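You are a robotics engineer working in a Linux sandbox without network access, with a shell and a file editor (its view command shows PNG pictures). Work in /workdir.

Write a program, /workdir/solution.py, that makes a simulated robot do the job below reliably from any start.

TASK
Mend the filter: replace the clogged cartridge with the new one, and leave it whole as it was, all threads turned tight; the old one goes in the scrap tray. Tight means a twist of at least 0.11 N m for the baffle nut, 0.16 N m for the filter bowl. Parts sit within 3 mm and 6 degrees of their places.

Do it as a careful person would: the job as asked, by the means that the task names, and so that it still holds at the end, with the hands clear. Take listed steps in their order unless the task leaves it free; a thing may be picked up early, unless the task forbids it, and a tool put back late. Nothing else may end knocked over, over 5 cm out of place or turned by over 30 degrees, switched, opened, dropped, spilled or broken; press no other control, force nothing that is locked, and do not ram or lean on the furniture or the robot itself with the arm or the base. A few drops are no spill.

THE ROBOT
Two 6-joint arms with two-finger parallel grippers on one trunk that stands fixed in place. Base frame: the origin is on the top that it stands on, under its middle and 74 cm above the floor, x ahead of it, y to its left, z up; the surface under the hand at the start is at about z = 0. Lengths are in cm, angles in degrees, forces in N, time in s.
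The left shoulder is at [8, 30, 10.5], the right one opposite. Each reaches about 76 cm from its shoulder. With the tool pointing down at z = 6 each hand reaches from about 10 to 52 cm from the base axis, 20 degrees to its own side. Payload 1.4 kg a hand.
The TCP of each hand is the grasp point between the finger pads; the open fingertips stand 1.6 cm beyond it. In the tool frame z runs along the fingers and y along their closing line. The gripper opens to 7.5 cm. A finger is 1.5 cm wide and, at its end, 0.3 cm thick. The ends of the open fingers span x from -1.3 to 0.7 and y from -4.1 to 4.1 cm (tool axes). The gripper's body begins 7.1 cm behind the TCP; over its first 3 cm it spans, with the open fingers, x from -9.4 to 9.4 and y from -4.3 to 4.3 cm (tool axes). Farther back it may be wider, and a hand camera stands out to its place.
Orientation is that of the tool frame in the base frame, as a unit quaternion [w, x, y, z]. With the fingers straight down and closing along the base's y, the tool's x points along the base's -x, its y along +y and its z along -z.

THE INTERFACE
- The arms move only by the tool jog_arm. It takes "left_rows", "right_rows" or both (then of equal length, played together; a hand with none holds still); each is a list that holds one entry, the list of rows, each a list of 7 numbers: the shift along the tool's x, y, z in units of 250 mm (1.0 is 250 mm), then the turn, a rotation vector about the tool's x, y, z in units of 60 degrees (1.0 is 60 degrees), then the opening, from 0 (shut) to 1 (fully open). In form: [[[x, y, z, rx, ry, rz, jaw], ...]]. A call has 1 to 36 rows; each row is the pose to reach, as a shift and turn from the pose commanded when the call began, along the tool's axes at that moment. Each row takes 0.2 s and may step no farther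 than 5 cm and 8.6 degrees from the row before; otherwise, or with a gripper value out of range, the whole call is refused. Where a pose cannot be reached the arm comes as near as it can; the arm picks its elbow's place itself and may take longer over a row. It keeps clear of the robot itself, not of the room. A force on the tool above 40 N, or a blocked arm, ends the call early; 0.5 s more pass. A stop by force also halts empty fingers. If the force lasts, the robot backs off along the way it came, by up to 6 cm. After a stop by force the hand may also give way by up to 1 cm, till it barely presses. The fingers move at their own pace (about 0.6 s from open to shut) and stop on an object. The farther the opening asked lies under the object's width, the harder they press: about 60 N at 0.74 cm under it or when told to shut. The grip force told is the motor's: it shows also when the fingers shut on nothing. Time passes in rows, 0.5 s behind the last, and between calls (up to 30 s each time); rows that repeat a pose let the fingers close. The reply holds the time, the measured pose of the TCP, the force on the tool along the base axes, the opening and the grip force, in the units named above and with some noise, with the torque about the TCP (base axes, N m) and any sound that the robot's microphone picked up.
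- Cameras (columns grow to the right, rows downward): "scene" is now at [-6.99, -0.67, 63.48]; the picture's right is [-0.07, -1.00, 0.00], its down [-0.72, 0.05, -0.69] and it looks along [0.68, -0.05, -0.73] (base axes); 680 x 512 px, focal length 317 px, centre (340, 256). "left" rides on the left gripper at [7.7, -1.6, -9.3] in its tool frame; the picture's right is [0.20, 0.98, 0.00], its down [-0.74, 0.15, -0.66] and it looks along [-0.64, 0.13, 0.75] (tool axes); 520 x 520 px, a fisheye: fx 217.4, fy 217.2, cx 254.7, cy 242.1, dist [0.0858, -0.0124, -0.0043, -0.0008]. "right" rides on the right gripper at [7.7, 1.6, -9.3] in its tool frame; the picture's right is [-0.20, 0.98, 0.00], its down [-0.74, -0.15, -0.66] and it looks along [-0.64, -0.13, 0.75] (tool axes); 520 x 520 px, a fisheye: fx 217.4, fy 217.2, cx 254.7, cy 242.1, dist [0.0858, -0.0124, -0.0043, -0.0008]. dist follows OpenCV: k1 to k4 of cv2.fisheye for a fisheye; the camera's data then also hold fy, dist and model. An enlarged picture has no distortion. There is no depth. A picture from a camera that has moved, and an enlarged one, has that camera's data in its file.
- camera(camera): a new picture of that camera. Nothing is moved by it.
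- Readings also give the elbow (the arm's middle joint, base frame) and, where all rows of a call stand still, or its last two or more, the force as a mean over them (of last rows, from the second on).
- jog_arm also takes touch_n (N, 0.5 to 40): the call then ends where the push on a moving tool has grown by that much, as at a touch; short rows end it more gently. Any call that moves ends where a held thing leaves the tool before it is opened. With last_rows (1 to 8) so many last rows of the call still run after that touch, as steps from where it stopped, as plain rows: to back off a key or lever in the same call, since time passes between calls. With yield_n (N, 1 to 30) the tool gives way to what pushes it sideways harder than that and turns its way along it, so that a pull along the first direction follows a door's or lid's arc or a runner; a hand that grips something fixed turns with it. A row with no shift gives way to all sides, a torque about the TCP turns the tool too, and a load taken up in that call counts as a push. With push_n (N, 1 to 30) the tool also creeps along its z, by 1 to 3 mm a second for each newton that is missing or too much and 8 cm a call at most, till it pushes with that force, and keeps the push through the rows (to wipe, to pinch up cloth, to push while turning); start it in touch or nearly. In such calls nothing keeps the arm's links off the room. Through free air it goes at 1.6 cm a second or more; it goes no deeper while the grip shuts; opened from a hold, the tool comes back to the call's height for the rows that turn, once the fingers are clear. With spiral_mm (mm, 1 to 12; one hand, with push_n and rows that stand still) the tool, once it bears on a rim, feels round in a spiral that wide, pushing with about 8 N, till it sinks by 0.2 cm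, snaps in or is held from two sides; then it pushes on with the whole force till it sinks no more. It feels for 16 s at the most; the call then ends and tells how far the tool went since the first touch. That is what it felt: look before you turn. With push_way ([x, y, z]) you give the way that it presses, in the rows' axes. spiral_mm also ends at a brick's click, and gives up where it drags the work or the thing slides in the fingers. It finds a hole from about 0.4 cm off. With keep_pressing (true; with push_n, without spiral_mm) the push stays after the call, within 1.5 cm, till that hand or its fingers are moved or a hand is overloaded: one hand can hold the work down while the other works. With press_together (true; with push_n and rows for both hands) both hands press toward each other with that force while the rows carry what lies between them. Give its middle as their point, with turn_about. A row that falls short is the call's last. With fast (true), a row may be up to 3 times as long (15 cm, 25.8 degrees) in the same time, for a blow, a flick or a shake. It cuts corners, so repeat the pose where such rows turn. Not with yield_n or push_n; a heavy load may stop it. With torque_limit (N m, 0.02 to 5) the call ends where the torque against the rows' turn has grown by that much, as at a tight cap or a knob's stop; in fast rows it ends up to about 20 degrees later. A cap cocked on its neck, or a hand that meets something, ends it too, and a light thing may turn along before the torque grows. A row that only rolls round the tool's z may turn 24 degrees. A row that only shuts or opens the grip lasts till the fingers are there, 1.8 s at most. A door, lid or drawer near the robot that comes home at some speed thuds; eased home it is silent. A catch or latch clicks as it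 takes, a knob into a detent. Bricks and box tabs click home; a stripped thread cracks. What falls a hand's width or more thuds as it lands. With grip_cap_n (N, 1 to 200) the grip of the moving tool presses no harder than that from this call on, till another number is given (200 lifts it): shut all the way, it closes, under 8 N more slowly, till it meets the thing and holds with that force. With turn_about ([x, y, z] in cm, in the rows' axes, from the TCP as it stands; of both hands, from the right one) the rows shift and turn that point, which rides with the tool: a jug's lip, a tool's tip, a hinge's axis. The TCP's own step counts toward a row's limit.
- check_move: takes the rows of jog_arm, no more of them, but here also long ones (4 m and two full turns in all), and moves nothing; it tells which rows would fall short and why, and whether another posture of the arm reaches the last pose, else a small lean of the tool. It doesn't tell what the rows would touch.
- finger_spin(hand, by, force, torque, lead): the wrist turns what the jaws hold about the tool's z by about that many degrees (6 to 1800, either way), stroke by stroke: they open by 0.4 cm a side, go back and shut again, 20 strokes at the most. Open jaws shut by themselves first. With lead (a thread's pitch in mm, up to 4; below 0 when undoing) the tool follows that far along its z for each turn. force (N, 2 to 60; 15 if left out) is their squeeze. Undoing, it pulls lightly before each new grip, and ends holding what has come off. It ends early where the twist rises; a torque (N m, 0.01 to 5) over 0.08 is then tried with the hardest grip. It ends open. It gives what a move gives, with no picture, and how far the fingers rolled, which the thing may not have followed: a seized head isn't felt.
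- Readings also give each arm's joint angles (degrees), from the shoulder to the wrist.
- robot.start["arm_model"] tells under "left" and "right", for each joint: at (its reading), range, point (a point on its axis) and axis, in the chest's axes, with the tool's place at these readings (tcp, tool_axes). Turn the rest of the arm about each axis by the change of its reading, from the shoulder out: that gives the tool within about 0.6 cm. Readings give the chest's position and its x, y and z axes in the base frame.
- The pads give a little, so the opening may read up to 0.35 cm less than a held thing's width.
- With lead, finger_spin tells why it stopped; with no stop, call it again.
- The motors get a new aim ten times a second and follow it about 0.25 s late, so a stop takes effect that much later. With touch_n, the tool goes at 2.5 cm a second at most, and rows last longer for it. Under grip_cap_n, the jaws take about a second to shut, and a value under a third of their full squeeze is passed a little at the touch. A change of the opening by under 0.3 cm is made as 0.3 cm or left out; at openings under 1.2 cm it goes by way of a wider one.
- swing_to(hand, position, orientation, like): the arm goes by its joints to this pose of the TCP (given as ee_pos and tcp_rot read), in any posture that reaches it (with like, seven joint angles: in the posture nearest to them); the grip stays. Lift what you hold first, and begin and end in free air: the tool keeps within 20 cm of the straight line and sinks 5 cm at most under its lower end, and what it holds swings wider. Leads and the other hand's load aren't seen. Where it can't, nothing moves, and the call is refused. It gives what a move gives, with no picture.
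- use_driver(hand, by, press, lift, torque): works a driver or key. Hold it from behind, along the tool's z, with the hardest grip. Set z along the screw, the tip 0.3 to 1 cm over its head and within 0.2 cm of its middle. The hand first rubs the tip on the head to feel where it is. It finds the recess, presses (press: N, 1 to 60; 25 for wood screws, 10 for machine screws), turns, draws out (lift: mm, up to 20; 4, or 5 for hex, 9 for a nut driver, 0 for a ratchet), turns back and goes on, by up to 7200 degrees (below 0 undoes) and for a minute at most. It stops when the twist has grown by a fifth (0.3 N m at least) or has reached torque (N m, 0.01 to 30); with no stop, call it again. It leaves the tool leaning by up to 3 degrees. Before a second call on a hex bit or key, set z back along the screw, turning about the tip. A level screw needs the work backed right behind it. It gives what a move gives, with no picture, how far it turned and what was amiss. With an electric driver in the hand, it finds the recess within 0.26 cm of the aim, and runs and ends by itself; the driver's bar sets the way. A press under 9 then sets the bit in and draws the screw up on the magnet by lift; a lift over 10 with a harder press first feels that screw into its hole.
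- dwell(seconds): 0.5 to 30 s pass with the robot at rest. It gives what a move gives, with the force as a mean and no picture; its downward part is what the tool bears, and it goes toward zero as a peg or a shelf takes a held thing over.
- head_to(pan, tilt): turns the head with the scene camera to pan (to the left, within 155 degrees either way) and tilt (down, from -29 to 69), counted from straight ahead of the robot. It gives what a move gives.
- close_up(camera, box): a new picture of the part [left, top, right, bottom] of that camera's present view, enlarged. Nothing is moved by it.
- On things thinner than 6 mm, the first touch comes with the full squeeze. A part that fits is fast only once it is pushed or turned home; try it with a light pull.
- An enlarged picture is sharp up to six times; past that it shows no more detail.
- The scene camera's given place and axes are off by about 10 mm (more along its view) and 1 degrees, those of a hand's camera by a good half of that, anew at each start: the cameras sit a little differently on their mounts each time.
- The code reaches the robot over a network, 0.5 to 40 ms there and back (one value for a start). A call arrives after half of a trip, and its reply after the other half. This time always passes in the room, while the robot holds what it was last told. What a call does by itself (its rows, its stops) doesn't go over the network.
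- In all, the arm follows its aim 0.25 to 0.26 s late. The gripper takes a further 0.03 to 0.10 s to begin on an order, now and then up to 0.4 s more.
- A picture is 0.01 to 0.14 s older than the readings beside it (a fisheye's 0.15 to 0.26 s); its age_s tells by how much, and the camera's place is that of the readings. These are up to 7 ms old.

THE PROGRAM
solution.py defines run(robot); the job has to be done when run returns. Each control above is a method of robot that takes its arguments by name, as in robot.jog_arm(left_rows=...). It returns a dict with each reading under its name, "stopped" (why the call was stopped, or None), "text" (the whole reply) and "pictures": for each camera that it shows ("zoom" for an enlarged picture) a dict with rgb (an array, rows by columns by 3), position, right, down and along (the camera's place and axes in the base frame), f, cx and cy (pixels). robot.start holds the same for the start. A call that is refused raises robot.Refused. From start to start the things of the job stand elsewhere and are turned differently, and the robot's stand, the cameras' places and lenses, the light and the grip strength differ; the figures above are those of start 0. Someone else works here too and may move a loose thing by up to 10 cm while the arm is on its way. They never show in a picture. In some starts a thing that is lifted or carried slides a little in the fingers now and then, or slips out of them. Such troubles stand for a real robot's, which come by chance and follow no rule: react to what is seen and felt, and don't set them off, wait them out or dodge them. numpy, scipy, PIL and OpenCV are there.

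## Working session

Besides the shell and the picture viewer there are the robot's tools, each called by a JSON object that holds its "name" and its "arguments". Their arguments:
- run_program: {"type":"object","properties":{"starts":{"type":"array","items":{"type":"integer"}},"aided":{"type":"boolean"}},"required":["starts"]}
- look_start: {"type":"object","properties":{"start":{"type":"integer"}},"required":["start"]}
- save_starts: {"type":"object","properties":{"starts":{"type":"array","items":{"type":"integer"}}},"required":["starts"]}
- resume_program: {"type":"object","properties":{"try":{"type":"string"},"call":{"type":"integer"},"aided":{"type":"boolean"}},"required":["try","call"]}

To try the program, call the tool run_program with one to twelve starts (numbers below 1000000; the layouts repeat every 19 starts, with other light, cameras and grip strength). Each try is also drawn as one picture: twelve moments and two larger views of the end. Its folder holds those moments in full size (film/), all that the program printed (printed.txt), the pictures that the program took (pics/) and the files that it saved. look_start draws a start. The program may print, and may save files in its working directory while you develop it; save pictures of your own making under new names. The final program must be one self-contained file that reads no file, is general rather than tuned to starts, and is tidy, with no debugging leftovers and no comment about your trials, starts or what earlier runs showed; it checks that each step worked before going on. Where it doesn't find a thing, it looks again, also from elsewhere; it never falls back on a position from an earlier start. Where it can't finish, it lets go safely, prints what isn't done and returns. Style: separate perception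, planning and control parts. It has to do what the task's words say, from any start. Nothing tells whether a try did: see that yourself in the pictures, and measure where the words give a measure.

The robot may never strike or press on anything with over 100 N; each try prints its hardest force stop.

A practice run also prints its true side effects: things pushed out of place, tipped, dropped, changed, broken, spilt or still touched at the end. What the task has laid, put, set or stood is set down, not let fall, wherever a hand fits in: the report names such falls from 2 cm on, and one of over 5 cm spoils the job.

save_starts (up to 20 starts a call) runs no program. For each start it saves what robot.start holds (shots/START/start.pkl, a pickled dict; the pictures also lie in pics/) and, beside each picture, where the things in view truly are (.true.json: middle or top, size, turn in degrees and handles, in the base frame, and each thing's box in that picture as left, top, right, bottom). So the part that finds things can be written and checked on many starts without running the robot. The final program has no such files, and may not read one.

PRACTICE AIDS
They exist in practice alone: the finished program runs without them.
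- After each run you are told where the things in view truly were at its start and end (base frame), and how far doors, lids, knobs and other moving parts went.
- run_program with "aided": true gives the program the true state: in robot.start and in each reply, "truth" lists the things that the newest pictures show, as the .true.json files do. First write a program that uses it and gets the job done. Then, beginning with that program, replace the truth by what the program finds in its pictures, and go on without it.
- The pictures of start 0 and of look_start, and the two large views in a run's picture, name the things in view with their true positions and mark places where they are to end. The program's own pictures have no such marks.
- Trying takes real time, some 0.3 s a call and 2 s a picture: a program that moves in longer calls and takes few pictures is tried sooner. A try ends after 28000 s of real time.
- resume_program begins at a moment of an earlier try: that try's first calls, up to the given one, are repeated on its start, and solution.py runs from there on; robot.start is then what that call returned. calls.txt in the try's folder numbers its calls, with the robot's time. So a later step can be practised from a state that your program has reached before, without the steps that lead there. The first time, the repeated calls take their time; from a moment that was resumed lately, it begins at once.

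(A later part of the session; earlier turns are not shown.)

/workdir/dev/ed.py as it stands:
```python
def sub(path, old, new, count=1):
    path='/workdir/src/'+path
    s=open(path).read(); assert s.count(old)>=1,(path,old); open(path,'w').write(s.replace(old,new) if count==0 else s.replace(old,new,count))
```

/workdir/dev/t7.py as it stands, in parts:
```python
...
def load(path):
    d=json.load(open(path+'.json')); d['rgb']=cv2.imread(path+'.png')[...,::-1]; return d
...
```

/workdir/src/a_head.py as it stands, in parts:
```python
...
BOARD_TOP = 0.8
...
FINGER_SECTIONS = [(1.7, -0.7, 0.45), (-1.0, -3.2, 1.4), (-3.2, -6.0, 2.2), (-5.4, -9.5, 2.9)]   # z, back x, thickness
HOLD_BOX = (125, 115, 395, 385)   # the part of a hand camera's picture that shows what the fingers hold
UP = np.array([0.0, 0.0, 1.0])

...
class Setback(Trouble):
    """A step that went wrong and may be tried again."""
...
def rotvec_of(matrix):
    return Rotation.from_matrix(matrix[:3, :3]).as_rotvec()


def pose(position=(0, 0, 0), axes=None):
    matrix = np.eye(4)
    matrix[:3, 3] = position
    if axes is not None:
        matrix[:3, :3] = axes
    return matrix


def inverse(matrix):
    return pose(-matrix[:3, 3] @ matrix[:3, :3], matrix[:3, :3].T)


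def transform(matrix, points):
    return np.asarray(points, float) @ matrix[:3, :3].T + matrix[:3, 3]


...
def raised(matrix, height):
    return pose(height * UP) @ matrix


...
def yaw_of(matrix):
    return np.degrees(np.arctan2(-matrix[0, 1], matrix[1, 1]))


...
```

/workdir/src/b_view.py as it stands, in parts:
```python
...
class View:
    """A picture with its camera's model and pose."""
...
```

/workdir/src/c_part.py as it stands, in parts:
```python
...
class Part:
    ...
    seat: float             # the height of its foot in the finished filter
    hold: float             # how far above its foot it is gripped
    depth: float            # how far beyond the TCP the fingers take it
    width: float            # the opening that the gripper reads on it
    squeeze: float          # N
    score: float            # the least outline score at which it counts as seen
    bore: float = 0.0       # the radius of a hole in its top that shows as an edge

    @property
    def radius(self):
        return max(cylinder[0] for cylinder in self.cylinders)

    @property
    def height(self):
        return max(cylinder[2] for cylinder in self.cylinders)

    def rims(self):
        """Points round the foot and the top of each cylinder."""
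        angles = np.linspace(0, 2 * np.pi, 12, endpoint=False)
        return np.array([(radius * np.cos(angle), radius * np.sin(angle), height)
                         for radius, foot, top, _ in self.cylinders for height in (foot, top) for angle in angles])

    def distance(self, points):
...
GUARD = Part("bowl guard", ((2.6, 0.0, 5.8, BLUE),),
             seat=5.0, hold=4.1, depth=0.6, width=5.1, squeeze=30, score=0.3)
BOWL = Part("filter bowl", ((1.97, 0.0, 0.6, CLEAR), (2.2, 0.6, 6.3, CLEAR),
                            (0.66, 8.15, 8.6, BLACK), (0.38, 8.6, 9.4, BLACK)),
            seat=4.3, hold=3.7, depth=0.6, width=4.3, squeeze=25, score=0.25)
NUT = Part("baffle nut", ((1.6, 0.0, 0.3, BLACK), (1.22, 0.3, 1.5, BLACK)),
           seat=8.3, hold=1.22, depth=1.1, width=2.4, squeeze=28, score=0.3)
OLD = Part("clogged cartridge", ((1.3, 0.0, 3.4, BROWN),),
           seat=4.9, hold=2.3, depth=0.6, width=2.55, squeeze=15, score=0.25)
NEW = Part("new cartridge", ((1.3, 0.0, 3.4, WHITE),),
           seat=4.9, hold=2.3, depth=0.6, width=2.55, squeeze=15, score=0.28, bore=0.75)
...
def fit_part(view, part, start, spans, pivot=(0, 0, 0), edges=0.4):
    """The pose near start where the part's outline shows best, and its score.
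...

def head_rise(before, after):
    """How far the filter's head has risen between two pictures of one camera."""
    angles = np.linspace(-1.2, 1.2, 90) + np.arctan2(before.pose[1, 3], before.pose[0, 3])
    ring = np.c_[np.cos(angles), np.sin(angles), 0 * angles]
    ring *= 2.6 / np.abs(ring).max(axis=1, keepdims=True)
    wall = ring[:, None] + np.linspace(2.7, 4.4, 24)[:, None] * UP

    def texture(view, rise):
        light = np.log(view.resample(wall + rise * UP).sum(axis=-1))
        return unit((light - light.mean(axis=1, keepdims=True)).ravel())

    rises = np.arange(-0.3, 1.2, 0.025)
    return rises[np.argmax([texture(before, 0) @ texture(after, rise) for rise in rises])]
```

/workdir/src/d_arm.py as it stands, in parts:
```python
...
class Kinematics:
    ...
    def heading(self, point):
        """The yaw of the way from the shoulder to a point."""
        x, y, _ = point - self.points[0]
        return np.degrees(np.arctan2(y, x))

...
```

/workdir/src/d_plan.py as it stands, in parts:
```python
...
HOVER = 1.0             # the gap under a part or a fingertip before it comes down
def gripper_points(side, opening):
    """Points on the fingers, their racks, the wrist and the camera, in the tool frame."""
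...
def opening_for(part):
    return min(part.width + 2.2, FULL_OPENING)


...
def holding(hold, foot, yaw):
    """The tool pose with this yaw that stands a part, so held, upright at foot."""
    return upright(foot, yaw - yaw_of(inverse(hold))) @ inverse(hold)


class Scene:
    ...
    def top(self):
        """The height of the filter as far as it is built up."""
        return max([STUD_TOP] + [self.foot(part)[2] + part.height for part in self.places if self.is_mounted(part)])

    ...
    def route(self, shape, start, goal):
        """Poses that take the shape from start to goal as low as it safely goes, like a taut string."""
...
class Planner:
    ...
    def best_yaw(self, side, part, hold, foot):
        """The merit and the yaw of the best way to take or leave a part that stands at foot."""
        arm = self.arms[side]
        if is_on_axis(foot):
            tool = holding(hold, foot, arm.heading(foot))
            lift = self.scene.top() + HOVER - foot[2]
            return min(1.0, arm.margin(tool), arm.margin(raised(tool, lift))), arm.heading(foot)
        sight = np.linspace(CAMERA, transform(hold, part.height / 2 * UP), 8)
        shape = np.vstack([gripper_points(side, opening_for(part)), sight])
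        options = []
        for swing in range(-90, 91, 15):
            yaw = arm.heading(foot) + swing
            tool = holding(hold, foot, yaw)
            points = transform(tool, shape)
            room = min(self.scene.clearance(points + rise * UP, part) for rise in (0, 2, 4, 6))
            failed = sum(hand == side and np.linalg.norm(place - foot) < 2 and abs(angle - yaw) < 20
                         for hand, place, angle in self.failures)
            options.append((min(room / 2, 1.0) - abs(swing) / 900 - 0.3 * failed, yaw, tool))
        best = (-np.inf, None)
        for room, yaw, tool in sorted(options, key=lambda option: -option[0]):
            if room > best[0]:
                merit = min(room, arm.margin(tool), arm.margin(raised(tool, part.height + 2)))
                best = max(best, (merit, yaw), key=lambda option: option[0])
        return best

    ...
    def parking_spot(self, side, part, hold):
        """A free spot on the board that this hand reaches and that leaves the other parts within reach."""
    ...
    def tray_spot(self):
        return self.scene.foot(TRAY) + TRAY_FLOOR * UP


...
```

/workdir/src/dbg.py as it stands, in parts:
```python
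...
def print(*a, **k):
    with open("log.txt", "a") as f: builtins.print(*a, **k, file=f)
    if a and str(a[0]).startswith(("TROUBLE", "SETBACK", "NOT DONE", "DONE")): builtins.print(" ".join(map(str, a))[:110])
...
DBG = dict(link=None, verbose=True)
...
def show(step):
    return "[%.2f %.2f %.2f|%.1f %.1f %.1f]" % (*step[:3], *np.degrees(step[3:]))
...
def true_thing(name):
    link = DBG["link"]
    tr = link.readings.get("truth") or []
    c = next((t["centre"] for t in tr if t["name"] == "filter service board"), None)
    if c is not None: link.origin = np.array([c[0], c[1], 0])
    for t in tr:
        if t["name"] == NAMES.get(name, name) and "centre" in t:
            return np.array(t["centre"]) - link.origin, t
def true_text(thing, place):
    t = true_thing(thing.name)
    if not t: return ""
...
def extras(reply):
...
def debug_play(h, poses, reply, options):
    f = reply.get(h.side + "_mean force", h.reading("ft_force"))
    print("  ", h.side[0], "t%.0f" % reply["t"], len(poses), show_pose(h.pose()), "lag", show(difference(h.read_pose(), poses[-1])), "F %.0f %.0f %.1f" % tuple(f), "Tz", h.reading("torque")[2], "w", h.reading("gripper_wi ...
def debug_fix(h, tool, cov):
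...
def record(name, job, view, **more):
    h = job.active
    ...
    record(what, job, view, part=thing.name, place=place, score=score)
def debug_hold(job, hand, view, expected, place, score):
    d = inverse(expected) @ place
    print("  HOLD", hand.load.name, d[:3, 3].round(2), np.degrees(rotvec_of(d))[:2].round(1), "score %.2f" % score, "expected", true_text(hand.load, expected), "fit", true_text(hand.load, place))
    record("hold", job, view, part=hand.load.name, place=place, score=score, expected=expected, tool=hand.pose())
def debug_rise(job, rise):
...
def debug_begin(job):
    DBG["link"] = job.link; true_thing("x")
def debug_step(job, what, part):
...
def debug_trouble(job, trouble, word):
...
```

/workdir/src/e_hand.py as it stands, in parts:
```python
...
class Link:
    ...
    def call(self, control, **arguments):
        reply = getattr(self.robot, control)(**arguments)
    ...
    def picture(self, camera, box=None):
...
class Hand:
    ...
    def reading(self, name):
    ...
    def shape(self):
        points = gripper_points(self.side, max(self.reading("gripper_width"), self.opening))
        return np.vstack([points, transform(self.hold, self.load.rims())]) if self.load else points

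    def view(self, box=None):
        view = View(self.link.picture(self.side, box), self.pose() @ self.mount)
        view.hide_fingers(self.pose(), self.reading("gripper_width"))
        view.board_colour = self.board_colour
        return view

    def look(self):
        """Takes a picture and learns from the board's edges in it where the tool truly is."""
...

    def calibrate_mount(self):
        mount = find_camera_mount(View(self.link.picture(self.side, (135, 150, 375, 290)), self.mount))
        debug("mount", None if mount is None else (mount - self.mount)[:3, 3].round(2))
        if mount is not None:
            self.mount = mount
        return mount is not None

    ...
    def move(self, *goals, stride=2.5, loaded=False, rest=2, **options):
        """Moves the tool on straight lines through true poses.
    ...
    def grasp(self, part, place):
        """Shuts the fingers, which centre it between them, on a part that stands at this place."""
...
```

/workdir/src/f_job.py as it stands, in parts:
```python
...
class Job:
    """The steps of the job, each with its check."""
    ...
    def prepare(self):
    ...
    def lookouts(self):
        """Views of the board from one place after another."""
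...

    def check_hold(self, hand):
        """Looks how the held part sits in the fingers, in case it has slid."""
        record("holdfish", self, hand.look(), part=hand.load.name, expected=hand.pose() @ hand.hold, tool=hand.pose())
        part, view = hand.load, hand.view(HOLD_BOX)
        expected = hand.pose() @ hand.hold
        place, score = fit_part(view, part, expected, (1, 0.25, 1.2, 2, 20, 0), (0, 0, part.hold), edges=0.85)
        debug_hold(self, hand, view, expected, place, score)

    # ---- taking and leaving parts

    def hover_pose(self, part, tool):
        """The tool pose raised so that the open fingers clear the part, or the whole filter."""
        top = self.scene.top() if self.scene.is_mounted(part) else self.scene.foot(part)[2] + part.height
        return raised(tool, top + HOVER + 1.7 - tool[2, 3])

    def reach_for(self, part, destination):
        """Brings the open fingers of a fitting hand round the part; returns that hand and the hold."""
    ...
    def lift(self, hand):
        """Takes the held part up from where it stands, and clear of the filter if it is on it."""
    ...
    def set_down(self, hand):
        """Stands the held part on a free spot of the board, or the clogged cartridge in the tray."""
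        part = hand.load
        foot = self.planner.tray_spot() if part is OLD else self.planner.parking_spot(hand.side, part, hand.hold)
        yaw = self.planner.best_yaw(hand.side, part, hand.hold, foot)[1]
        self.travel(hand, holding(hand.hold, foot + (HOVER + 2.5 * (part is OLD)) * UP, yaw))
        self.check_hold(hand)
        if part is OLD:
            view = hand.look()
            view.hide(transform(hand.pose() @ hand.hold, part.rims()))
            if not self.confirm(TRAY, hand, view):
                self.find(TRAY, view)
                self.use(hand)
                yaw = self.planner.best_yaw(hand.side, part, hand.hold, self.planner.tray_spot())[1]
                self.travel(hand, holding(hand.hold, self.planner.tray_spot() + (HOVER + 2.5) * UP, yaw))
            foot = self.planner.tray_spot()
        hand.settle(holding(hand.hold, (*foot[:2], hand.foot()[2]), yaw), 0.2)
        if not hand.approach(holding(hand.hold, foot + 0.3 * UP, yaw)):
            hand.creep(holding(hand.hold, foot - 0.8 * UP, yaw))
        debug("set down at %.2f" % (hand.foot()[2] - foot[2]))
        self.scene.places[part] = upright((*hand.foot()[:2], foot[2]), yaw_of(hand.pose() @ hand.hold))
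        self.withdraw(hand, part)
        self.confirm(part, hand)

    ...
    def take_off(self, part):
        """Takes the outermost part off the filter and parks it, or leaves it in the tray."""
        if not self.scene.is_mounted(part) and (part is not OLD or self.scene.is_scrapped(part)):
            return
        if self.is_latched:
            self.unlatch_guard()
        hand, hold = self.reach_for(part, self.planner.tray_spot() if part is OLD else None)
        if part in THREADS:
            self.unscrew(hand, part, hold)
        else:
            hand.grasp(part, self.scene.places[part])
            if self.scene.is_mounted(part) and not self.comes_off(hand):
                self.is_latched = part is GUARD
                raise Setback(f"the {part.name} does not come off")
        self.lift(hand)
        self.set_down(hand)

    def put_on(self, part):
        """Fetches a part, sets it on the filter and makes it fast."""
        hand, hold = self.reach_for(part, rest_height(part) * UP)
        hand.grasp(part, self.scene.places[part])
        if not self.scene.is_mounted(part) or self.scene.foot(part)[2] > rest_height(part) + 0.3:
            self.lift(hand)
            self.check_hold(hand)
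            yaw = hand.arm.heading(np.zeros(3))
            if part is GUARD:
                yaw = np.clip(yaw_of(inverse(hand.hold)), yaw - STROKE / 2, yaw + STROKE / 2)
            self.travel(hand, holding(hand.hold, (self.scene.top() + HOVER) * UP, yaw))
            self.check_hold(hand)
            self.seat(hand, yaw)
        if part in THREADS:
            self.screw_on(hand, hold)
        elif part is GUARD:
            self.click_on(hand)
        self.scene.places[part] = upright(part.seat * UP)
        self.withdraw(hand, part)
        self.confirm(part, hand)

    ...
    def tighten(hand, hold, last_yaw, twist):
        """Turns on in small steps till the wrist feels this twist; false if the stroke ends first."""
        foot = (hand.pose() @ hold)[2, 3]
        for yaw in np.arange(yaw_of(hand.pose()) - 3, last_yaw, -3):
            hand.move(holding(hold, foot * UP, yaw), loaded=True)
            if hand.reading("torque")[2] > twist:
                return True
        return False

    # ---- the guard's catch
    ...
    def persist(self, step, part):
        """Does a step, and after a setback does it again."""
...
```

View /workdir/pics/m.png

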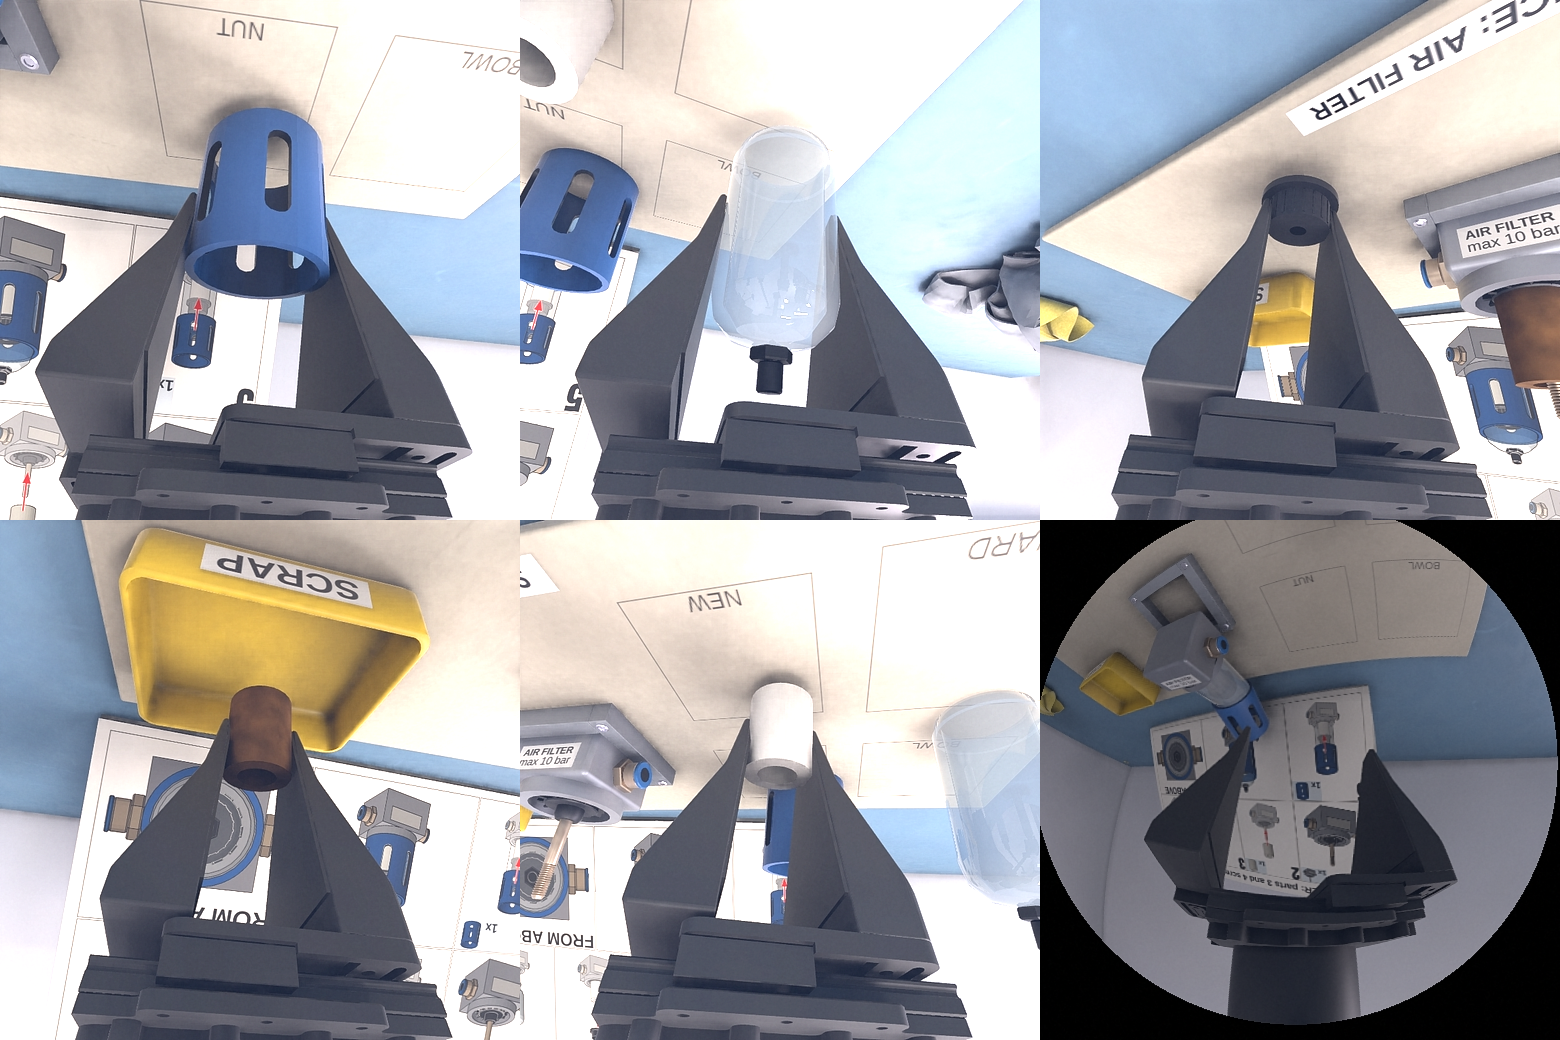

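```bash
cd /workdir; cp -r src src_v3; cd dev; cat > p1.py <<'EOF'
from ed import sub
sub('a_head.py','HOLD_BOX = (125, 115, 395, 385)   # the part of a hand camera\'s picture that shows what the fingers hold\n','')
sub('c_part.py','''    def rims(self):
        """Points round the foot''','''    @property
    def slack(self):
        """How far it can slide down before it leaves the fingers."""
        return max(top for radius, _, top, _ in self.cylinders if radius > 1) - self.hold - self.depth + 1.9

    def rims(self):
        """Points round the foot''')
sub('c_part.py','''def head_rise(''','''def slide_of(view, part, expected):
    """How far a held part hangs below the pose expected of it, or None if it does not show."""
    reach = part.slack / 2 + 0.3
    place, score = fit_part(view, part, raised(expected, 0.3 - reach), (0.1, 0.1, reach, 0, 0, 0), edges=0.6)
    debug_hold(view, part, expected, place, score)
    return expected[2, 3] - place[2, 3] if score > part.score else None


def head_rise(''')
sub('d_plan.py','lift = self.scene.top() + HOVER - foot[2]','lift = self.scene.top() + HOVER + part.slack - foot[2]')
sub('e_hand.py','''        points = gripper_points(self.side, max(self.reading("gripper_width"), self.opening))
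        return np.vstack([points, transform(self.hold, self.load.rims())]) if self.load else points
''','''        """Points on the gripper and on the held part, also as low as that could slide."""
        points = gripper_points(self.side, max(self.reading("gripper_width"), self.opening))
        if self.load is None:
            return points
        rims = transform(self.hold, self.load.rims())
        return np.vstack([points, rims, rims - self.load.slack * UP @ self.pose()[:3, :3]])
''')
sub('e_hand.py','''    def view(self, box=None):
        view = View(self.link.picture(self.side, box), self.pose() @ self.mount)
''','''    def view(self):
        view = View(self.link.picture(self.side), self.pose() @ self.mount)
''')
sub('e_hand.py','''    def calibrate_mount(self):''','''    def check_hold(self):
        """Looks how far the held part has slid in the fingers, and allows for it."""
        slide = slide_of(self.look(), self.load, self.pose() @ self.hold)
        if slide is None or slide < 0.25:
            return 0.0
        self.hold = inverse(self.pose()) @ raised(self.pose() @ self.hold, -slide)
        return slide

    def calibrate_mount(self):''')
s=open('/workdir/src/f_job.py').read()
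a=s.index('    def check_hold(self, hand):'); b=s.index('    # ---- taking and leaving parts')
open('/workdir/src/f_job.py','w').write(s[:a]+s[b:])
sub('f_job.py','''foot + (HOVER + 2.5 * (part is OLD)) * UP, yaw))
        self.check_hold(hand)''','''foot + (HOVER + part.slack) * UP, yaw))
        hand.check_hold()''')
sub('f_job.py','self.planner.tray_spot() + (HOVER + 2.5) * UP','self.planner.tray_spot() + (HOVER + part.slack) * UP')
sub('f_job.py','''            self.lift(hand)
            self.check_hold(hand)
''','''            self.lift(hand)
''')
sub('f_job.py','''(self.scene.top() + HOVER) * UP, yaw))
            self.check_hold(hand)
''','''(self.scene.top() + HOVER + part.slack) * UP, yaw))
            if hand.check_hold() > part.slack / 2:
                raise Setback(f"the {part.name} has slid to the fingertips")
            hand.move(holding(hand.hold, (self.scene.top() + HOVER) * UP, yaw), stride=1.0)
            hand.check_hold()
''')
sub('f_job.py','''        foot = (hand.pose() @ hold)[2, 3]
        for yaw in np.arange(yaw_of(hand.pose()) - 3, last_yaw, -3):
            hand.move(holding(hold, foot * UP, yaw), loaded=True)
            if hand.reading("torque")[2] > twist:
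                return True
        return False
''','''        foot, yaw = (hand.pose() @ hold)[2, 3], yaw_of(hand.pose())
        while yaw > last_yaw:
            yaw -= 3 if hand.reading("torque")[2] < twist / 2 else 1
            hand.move(holding(hold, foot * UP, yaw), loaded=True)
            if hand.reading("torque")[2] > twist:
                return True
        return False
''')
sub('dbg.py','''def debug_hold(job, hand, view, expected, place, score):
    d = inverse(expected) @ place
    print("  HOLD", hand.load.name, d[:3, 3].round(2), np.degrees(rotvec_of(d))[:2].round(1), "score %.2f" % score, "expected", true_text(hand.load, expected), "fit", true_text(hand.load, place))
    record("hold", job, view, part=hand.load.name, place=place, score=score, expected=expected, tool=hand.pose())''','''def debug_hold(view, part, expected, place, score):
    print("  HOLD", part.name, "%.2f" % (place - expected)[2, 3], "score %.2f" % score, "expected", true_text(part, expected))
    record("hold", DBG["job"], view, part=part.name, place=place, score=score, expected=expected)''')
sub('dbg.py','DBG["link"] = job.link;','DBG["link"] = job.link; DBG["job"] = job;')
sub('dbg.py','''extras(reply)[:200])''','''extras(reply)[:200], "IN " + true_text(h.load, h.pose() @ h.hold) if h.load else "")''')
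EOF
python3 p1.py; cat > exp_drop.py <<'EOF'


def run(robot):
    job = Job(robot)
    debug_begin(job)
    chance = np.random.default_rng(int(abs(robot.start["left_ee_pos"][0] * 1e4 + robot.start["right_ee_pos"][1] * 1e2)))
    def drop(hand):
        part = hand.load
        if part is NEW:
            goal = holding(hand.hold, 17 * UP + (0, 5 * np.sign(hand.foot()[1]), -4), hand.arm.heading(np.zeros(3)))
        else:
            foot = job.planner.tray_spot() if part is OLD else job.planner.parking_spot(hand.side, part, hand.hold)
            goal = holding(hand.hold, foot + (HOVER + part.slack) * UP, job.planner.best_yaw(hand.side, part, hand.hold, foot)[1])
        path = job.scene.route(hand.shape(), hand.pose(), goal)
        k = int(chance.uniform(0.3 if part is not NEW else 0, 1) * (len(path) - 1)) + 1
        hand.move(*path[:k])
        print("DROP", part.name, "from", hand.foot().round(1))
        hand.load = None
        hand.opening = opening_for(part)
        hand.move(*(path[k:k + 2] or [hand.pose()]))
        job.link.call("dwell", seconds=3)
        hand.move(raised(hand.pose(), 5))
        record("dropped", job, hand.look(), part=part.name)
        for n, view in enumerate(job.lookouts()):
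            record("dropped", job, view, part=part.name)
            t = true_thing(part.name)
            if t and n in (0, 3):
                print("LANDED", part.name, t[0].round(1), t[1]["yaw"], t[1]["tilt"], "t%.0f" % job.link.readings["t"])
                job.scene.places[part] = pose(t[0] * (1, 1, 0) + BOARD_TOP * UP)
            if n == 3:
                break
    job.set_down = drop
    try:
        job.prepare()
        hand, hold = job.reach_for(NEW, None)
        hand.grasp(NEW, job.scene.places[NEW])
        job.lift(hand)
        drop(hand)
        for part in (GUARD, BOWL, NUT):
            job.persist(job.take_off, part)
    except Trouble as trouble:
        debug_trouble(job, trouble, "TROUBLE")
EOF
./build.sh exp_drop.py; python3 t17.py | cut -c1-230 | head -20
```

```text
0 [32. -1.] new [-2.2 -7.8] guard l 28 [ -7.5 -15.8] 1.0 bowl l 28 [-4. 21.] 1.0 nut l 20 [-7.5  7. ] 1.0 old l 20 0.77 | l 20 0.65 | l 20 1.00 | l 20 0.97 | l 28 0.92 8.5s
1 [32.  4.] new [0.6 8.1] guard l 28 [ 6.5 17.5] 1.0 bowl l 28 [ -7.5 -10.5] 1.0 nut l 20 [-7.5  8.8] 1.0 old r 20 0.57 | l 28 0.85 | l 20 1.00 | l 20 1.00 | l 28 0.92 13.7s
2 [33. 14.] new [6.6 8.7] guard l 20 [-2.2 12.2] 1.0 bowl l 28 [ 6.5 21. ] 1.0 nut l 20 [-7.5 -7. ] 1.0 old l 20 0.78 | l 20 0.97 | l 20 1.00 | l 20 1.00 | l 20 0.94 1.9s
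3 [33.  3.] new [2.2 8.9] guard l 28 [-7.5 10.5] 1.0 bowl l 28 [ 1.2 19.2] 1.0 nut l 20 [-7.5 -7. ] 1.0 old r 20 0.62 | l 20 0.78 | l 20 1.00 | l 20 1.00 | l 28 0.92 6.0s
4 [31. -0.] new [-4.1 15.3] guard l 28 [ 6.5 12.2] 1.0 bowl l 28 [ -7.5 -10.5] 1.0 nut l 20 [-7.5  7. ] 1.0 old r 20 0.62 | l 20 1.00 | l 20 1.00 | l 20 1.00 | l 28 0.92 5.2s
5 [35. 15.] new [-3.6 12.3] guard l 28 [ 6.5 12.2] 1.0 bowl l 28 [-0.5 21. ] 1.0 nut l 20 [-7.5 -7. ] 1.0 old l 20 0.78 | l 20 0.96 | l 20 1.00 | l 20 1.00 | l 28 0.92 1.8s
6 [35.  5.] new [ 3.1 16.4] guard l 28 [-5.8 12.2] 1.0 bowl l 28 [ -7.5 -10.5] 1.0 nut l 20 [6.5 8.8] 1.0 old r 20 0.55 | l 20 1.00 | l 20 0.97 | l 20 1.00 | l 28 0.92 4.0s
7 [30.  4.] new [-2.4 12.1] guard l 28 [ 6.5 15.8] 1.0 bowl l 28 [ -7.5 -10.5] 1.0 nut l 20 [-7.5  7. ] 1.0 old r 20 0.59 | l 20 0.98 | l 20 1.00 | l 20 1.00 | l 28 0.92 3.6s
8 [34.  7.] new [-0.  13.5] guard l 28 [ 6.5 21. ] 1.0 bowl l 28 [-7.5  8.8] 1.0 nut l 20 [6.5 8.8] 1.0 old l 28 0.54 | l 20 0.74 | l 20 0.98 | l 20 1.00 | l 28 0.92 4.6s
9 [30.  4.] new [ 6.9 -6.8] guard l 28 [-2.2 12.2] 1.0 bowl l 28 [ 6.5 21. ] 1.0 nut l 20 [-7.5 -7. ] 1.0 old r 20 0.59 | l 20 0.95 | l 20 1.00 | l 20 1.00 | l 28 0.92 3.4s
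10 [34. -0.] new [-2.8 17.2] guard l 28 [ 6.5 12.2] 1.0 bowl l 28 [-7.5  8.8] 1.0 nut l 20 [-7.5 -7. ] 1.0 old r 20 0.62 | l 20 1.00 | l 20 1.00 | l 20 1.00 | l 28 0.92 5.3s
11 [27. -1.] new [ 3.5 11.8] guard l 28 [ 6.5 21. ] 1.0 bowl l 28 [-7.5 10.5] 1.0 nut l 20 [-7.5 -7. ] 1.0 old r 20 0.62 | l 20 1.00 | l 20 1.00 | l 20 1.00 | l 28 0.92 4.7s
12 [33. 14.] new [-4.9 -7.3] guard l 20 [-2.2 12.2] 1.0 bowl l 28 [ 6.5 21. ] 1.0 nut l 20 [6.5 8.8] 0.9 old l 20 0.78 | l 20 0.90 | l 20 0.90 | l 20 1.00 | l 20 0.93 2.1s
13 [33. 14.] new [-0.6  7.5] guard l 20 [ 1.2 17.5] 1.0 bowl l 28 [ -7.5 -10.5] 1.0 nut l 20 [6.5 8.8] 1.0 old l 20 0.78 | l 20 0.69 | l 20 1.00 | l 20 1.00 | l 20 0.93 7.2s
14 [36. 11.] new [ 9.7 -1.7] guard l 28 [-4.  12.2] 1.0 bowl l 28 [ 6.5 17.5] 1.0 nut l 20 [-7.5 -7. ] 1.0 old l 28 0.54 | l 28 0.46 | l 20 1.00 | l 20 1.00 | l 28 0.92 6.4s
15 [33.  3.] new [ 2.4 11.2] guard l 28 [-7.5 10.5] 1.0 bowl l 28 [-2.2 21. ] 1.0 nut l 20 [-7.5 -7. ] 1.0 old r 20 0.60 | l 20 0.95 | l 20 1.00 | l 20 1.00 | l 28 0.90 4.1s
16 [28.  4.] new [-2.1 14.3] guard l 28 [ 6.5 10.5] 1.0 bowl l 28 [ 4.8 21. ] 1.0 nut l 20 [-7.5 -7. ] 1.0 old r 20 0.59 | l 20 0.92 | l 20 1.00 | l 20 1.00 | l 28 0.92 3.2s
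17 [29. 15.] new [ 5.1 10.5] guard l 20 [ 1.2 21. ] 1.0 bowl l 28 [ -7.5 -10.5] 1.0 nut l 20 [ -5.8 -21. ] 1.0 old l 20 0.78 | l 20 1.00 | l 20 0.98 | l 20 1.00 | l 20 0.93 1.8s
18 [35.  4.] new [-3.3 14.2] guard l 28 [ 6.5 12.2] 1.0 bowl l 28 [ -7.5 -10.5] 1.0 nut l 20 [-7.5  7. ] 1.0 old r 20 0.62 | l 20 1.00 | l 20 1.00 | l 20 1.00 | l 28 0.92 4.8s
```

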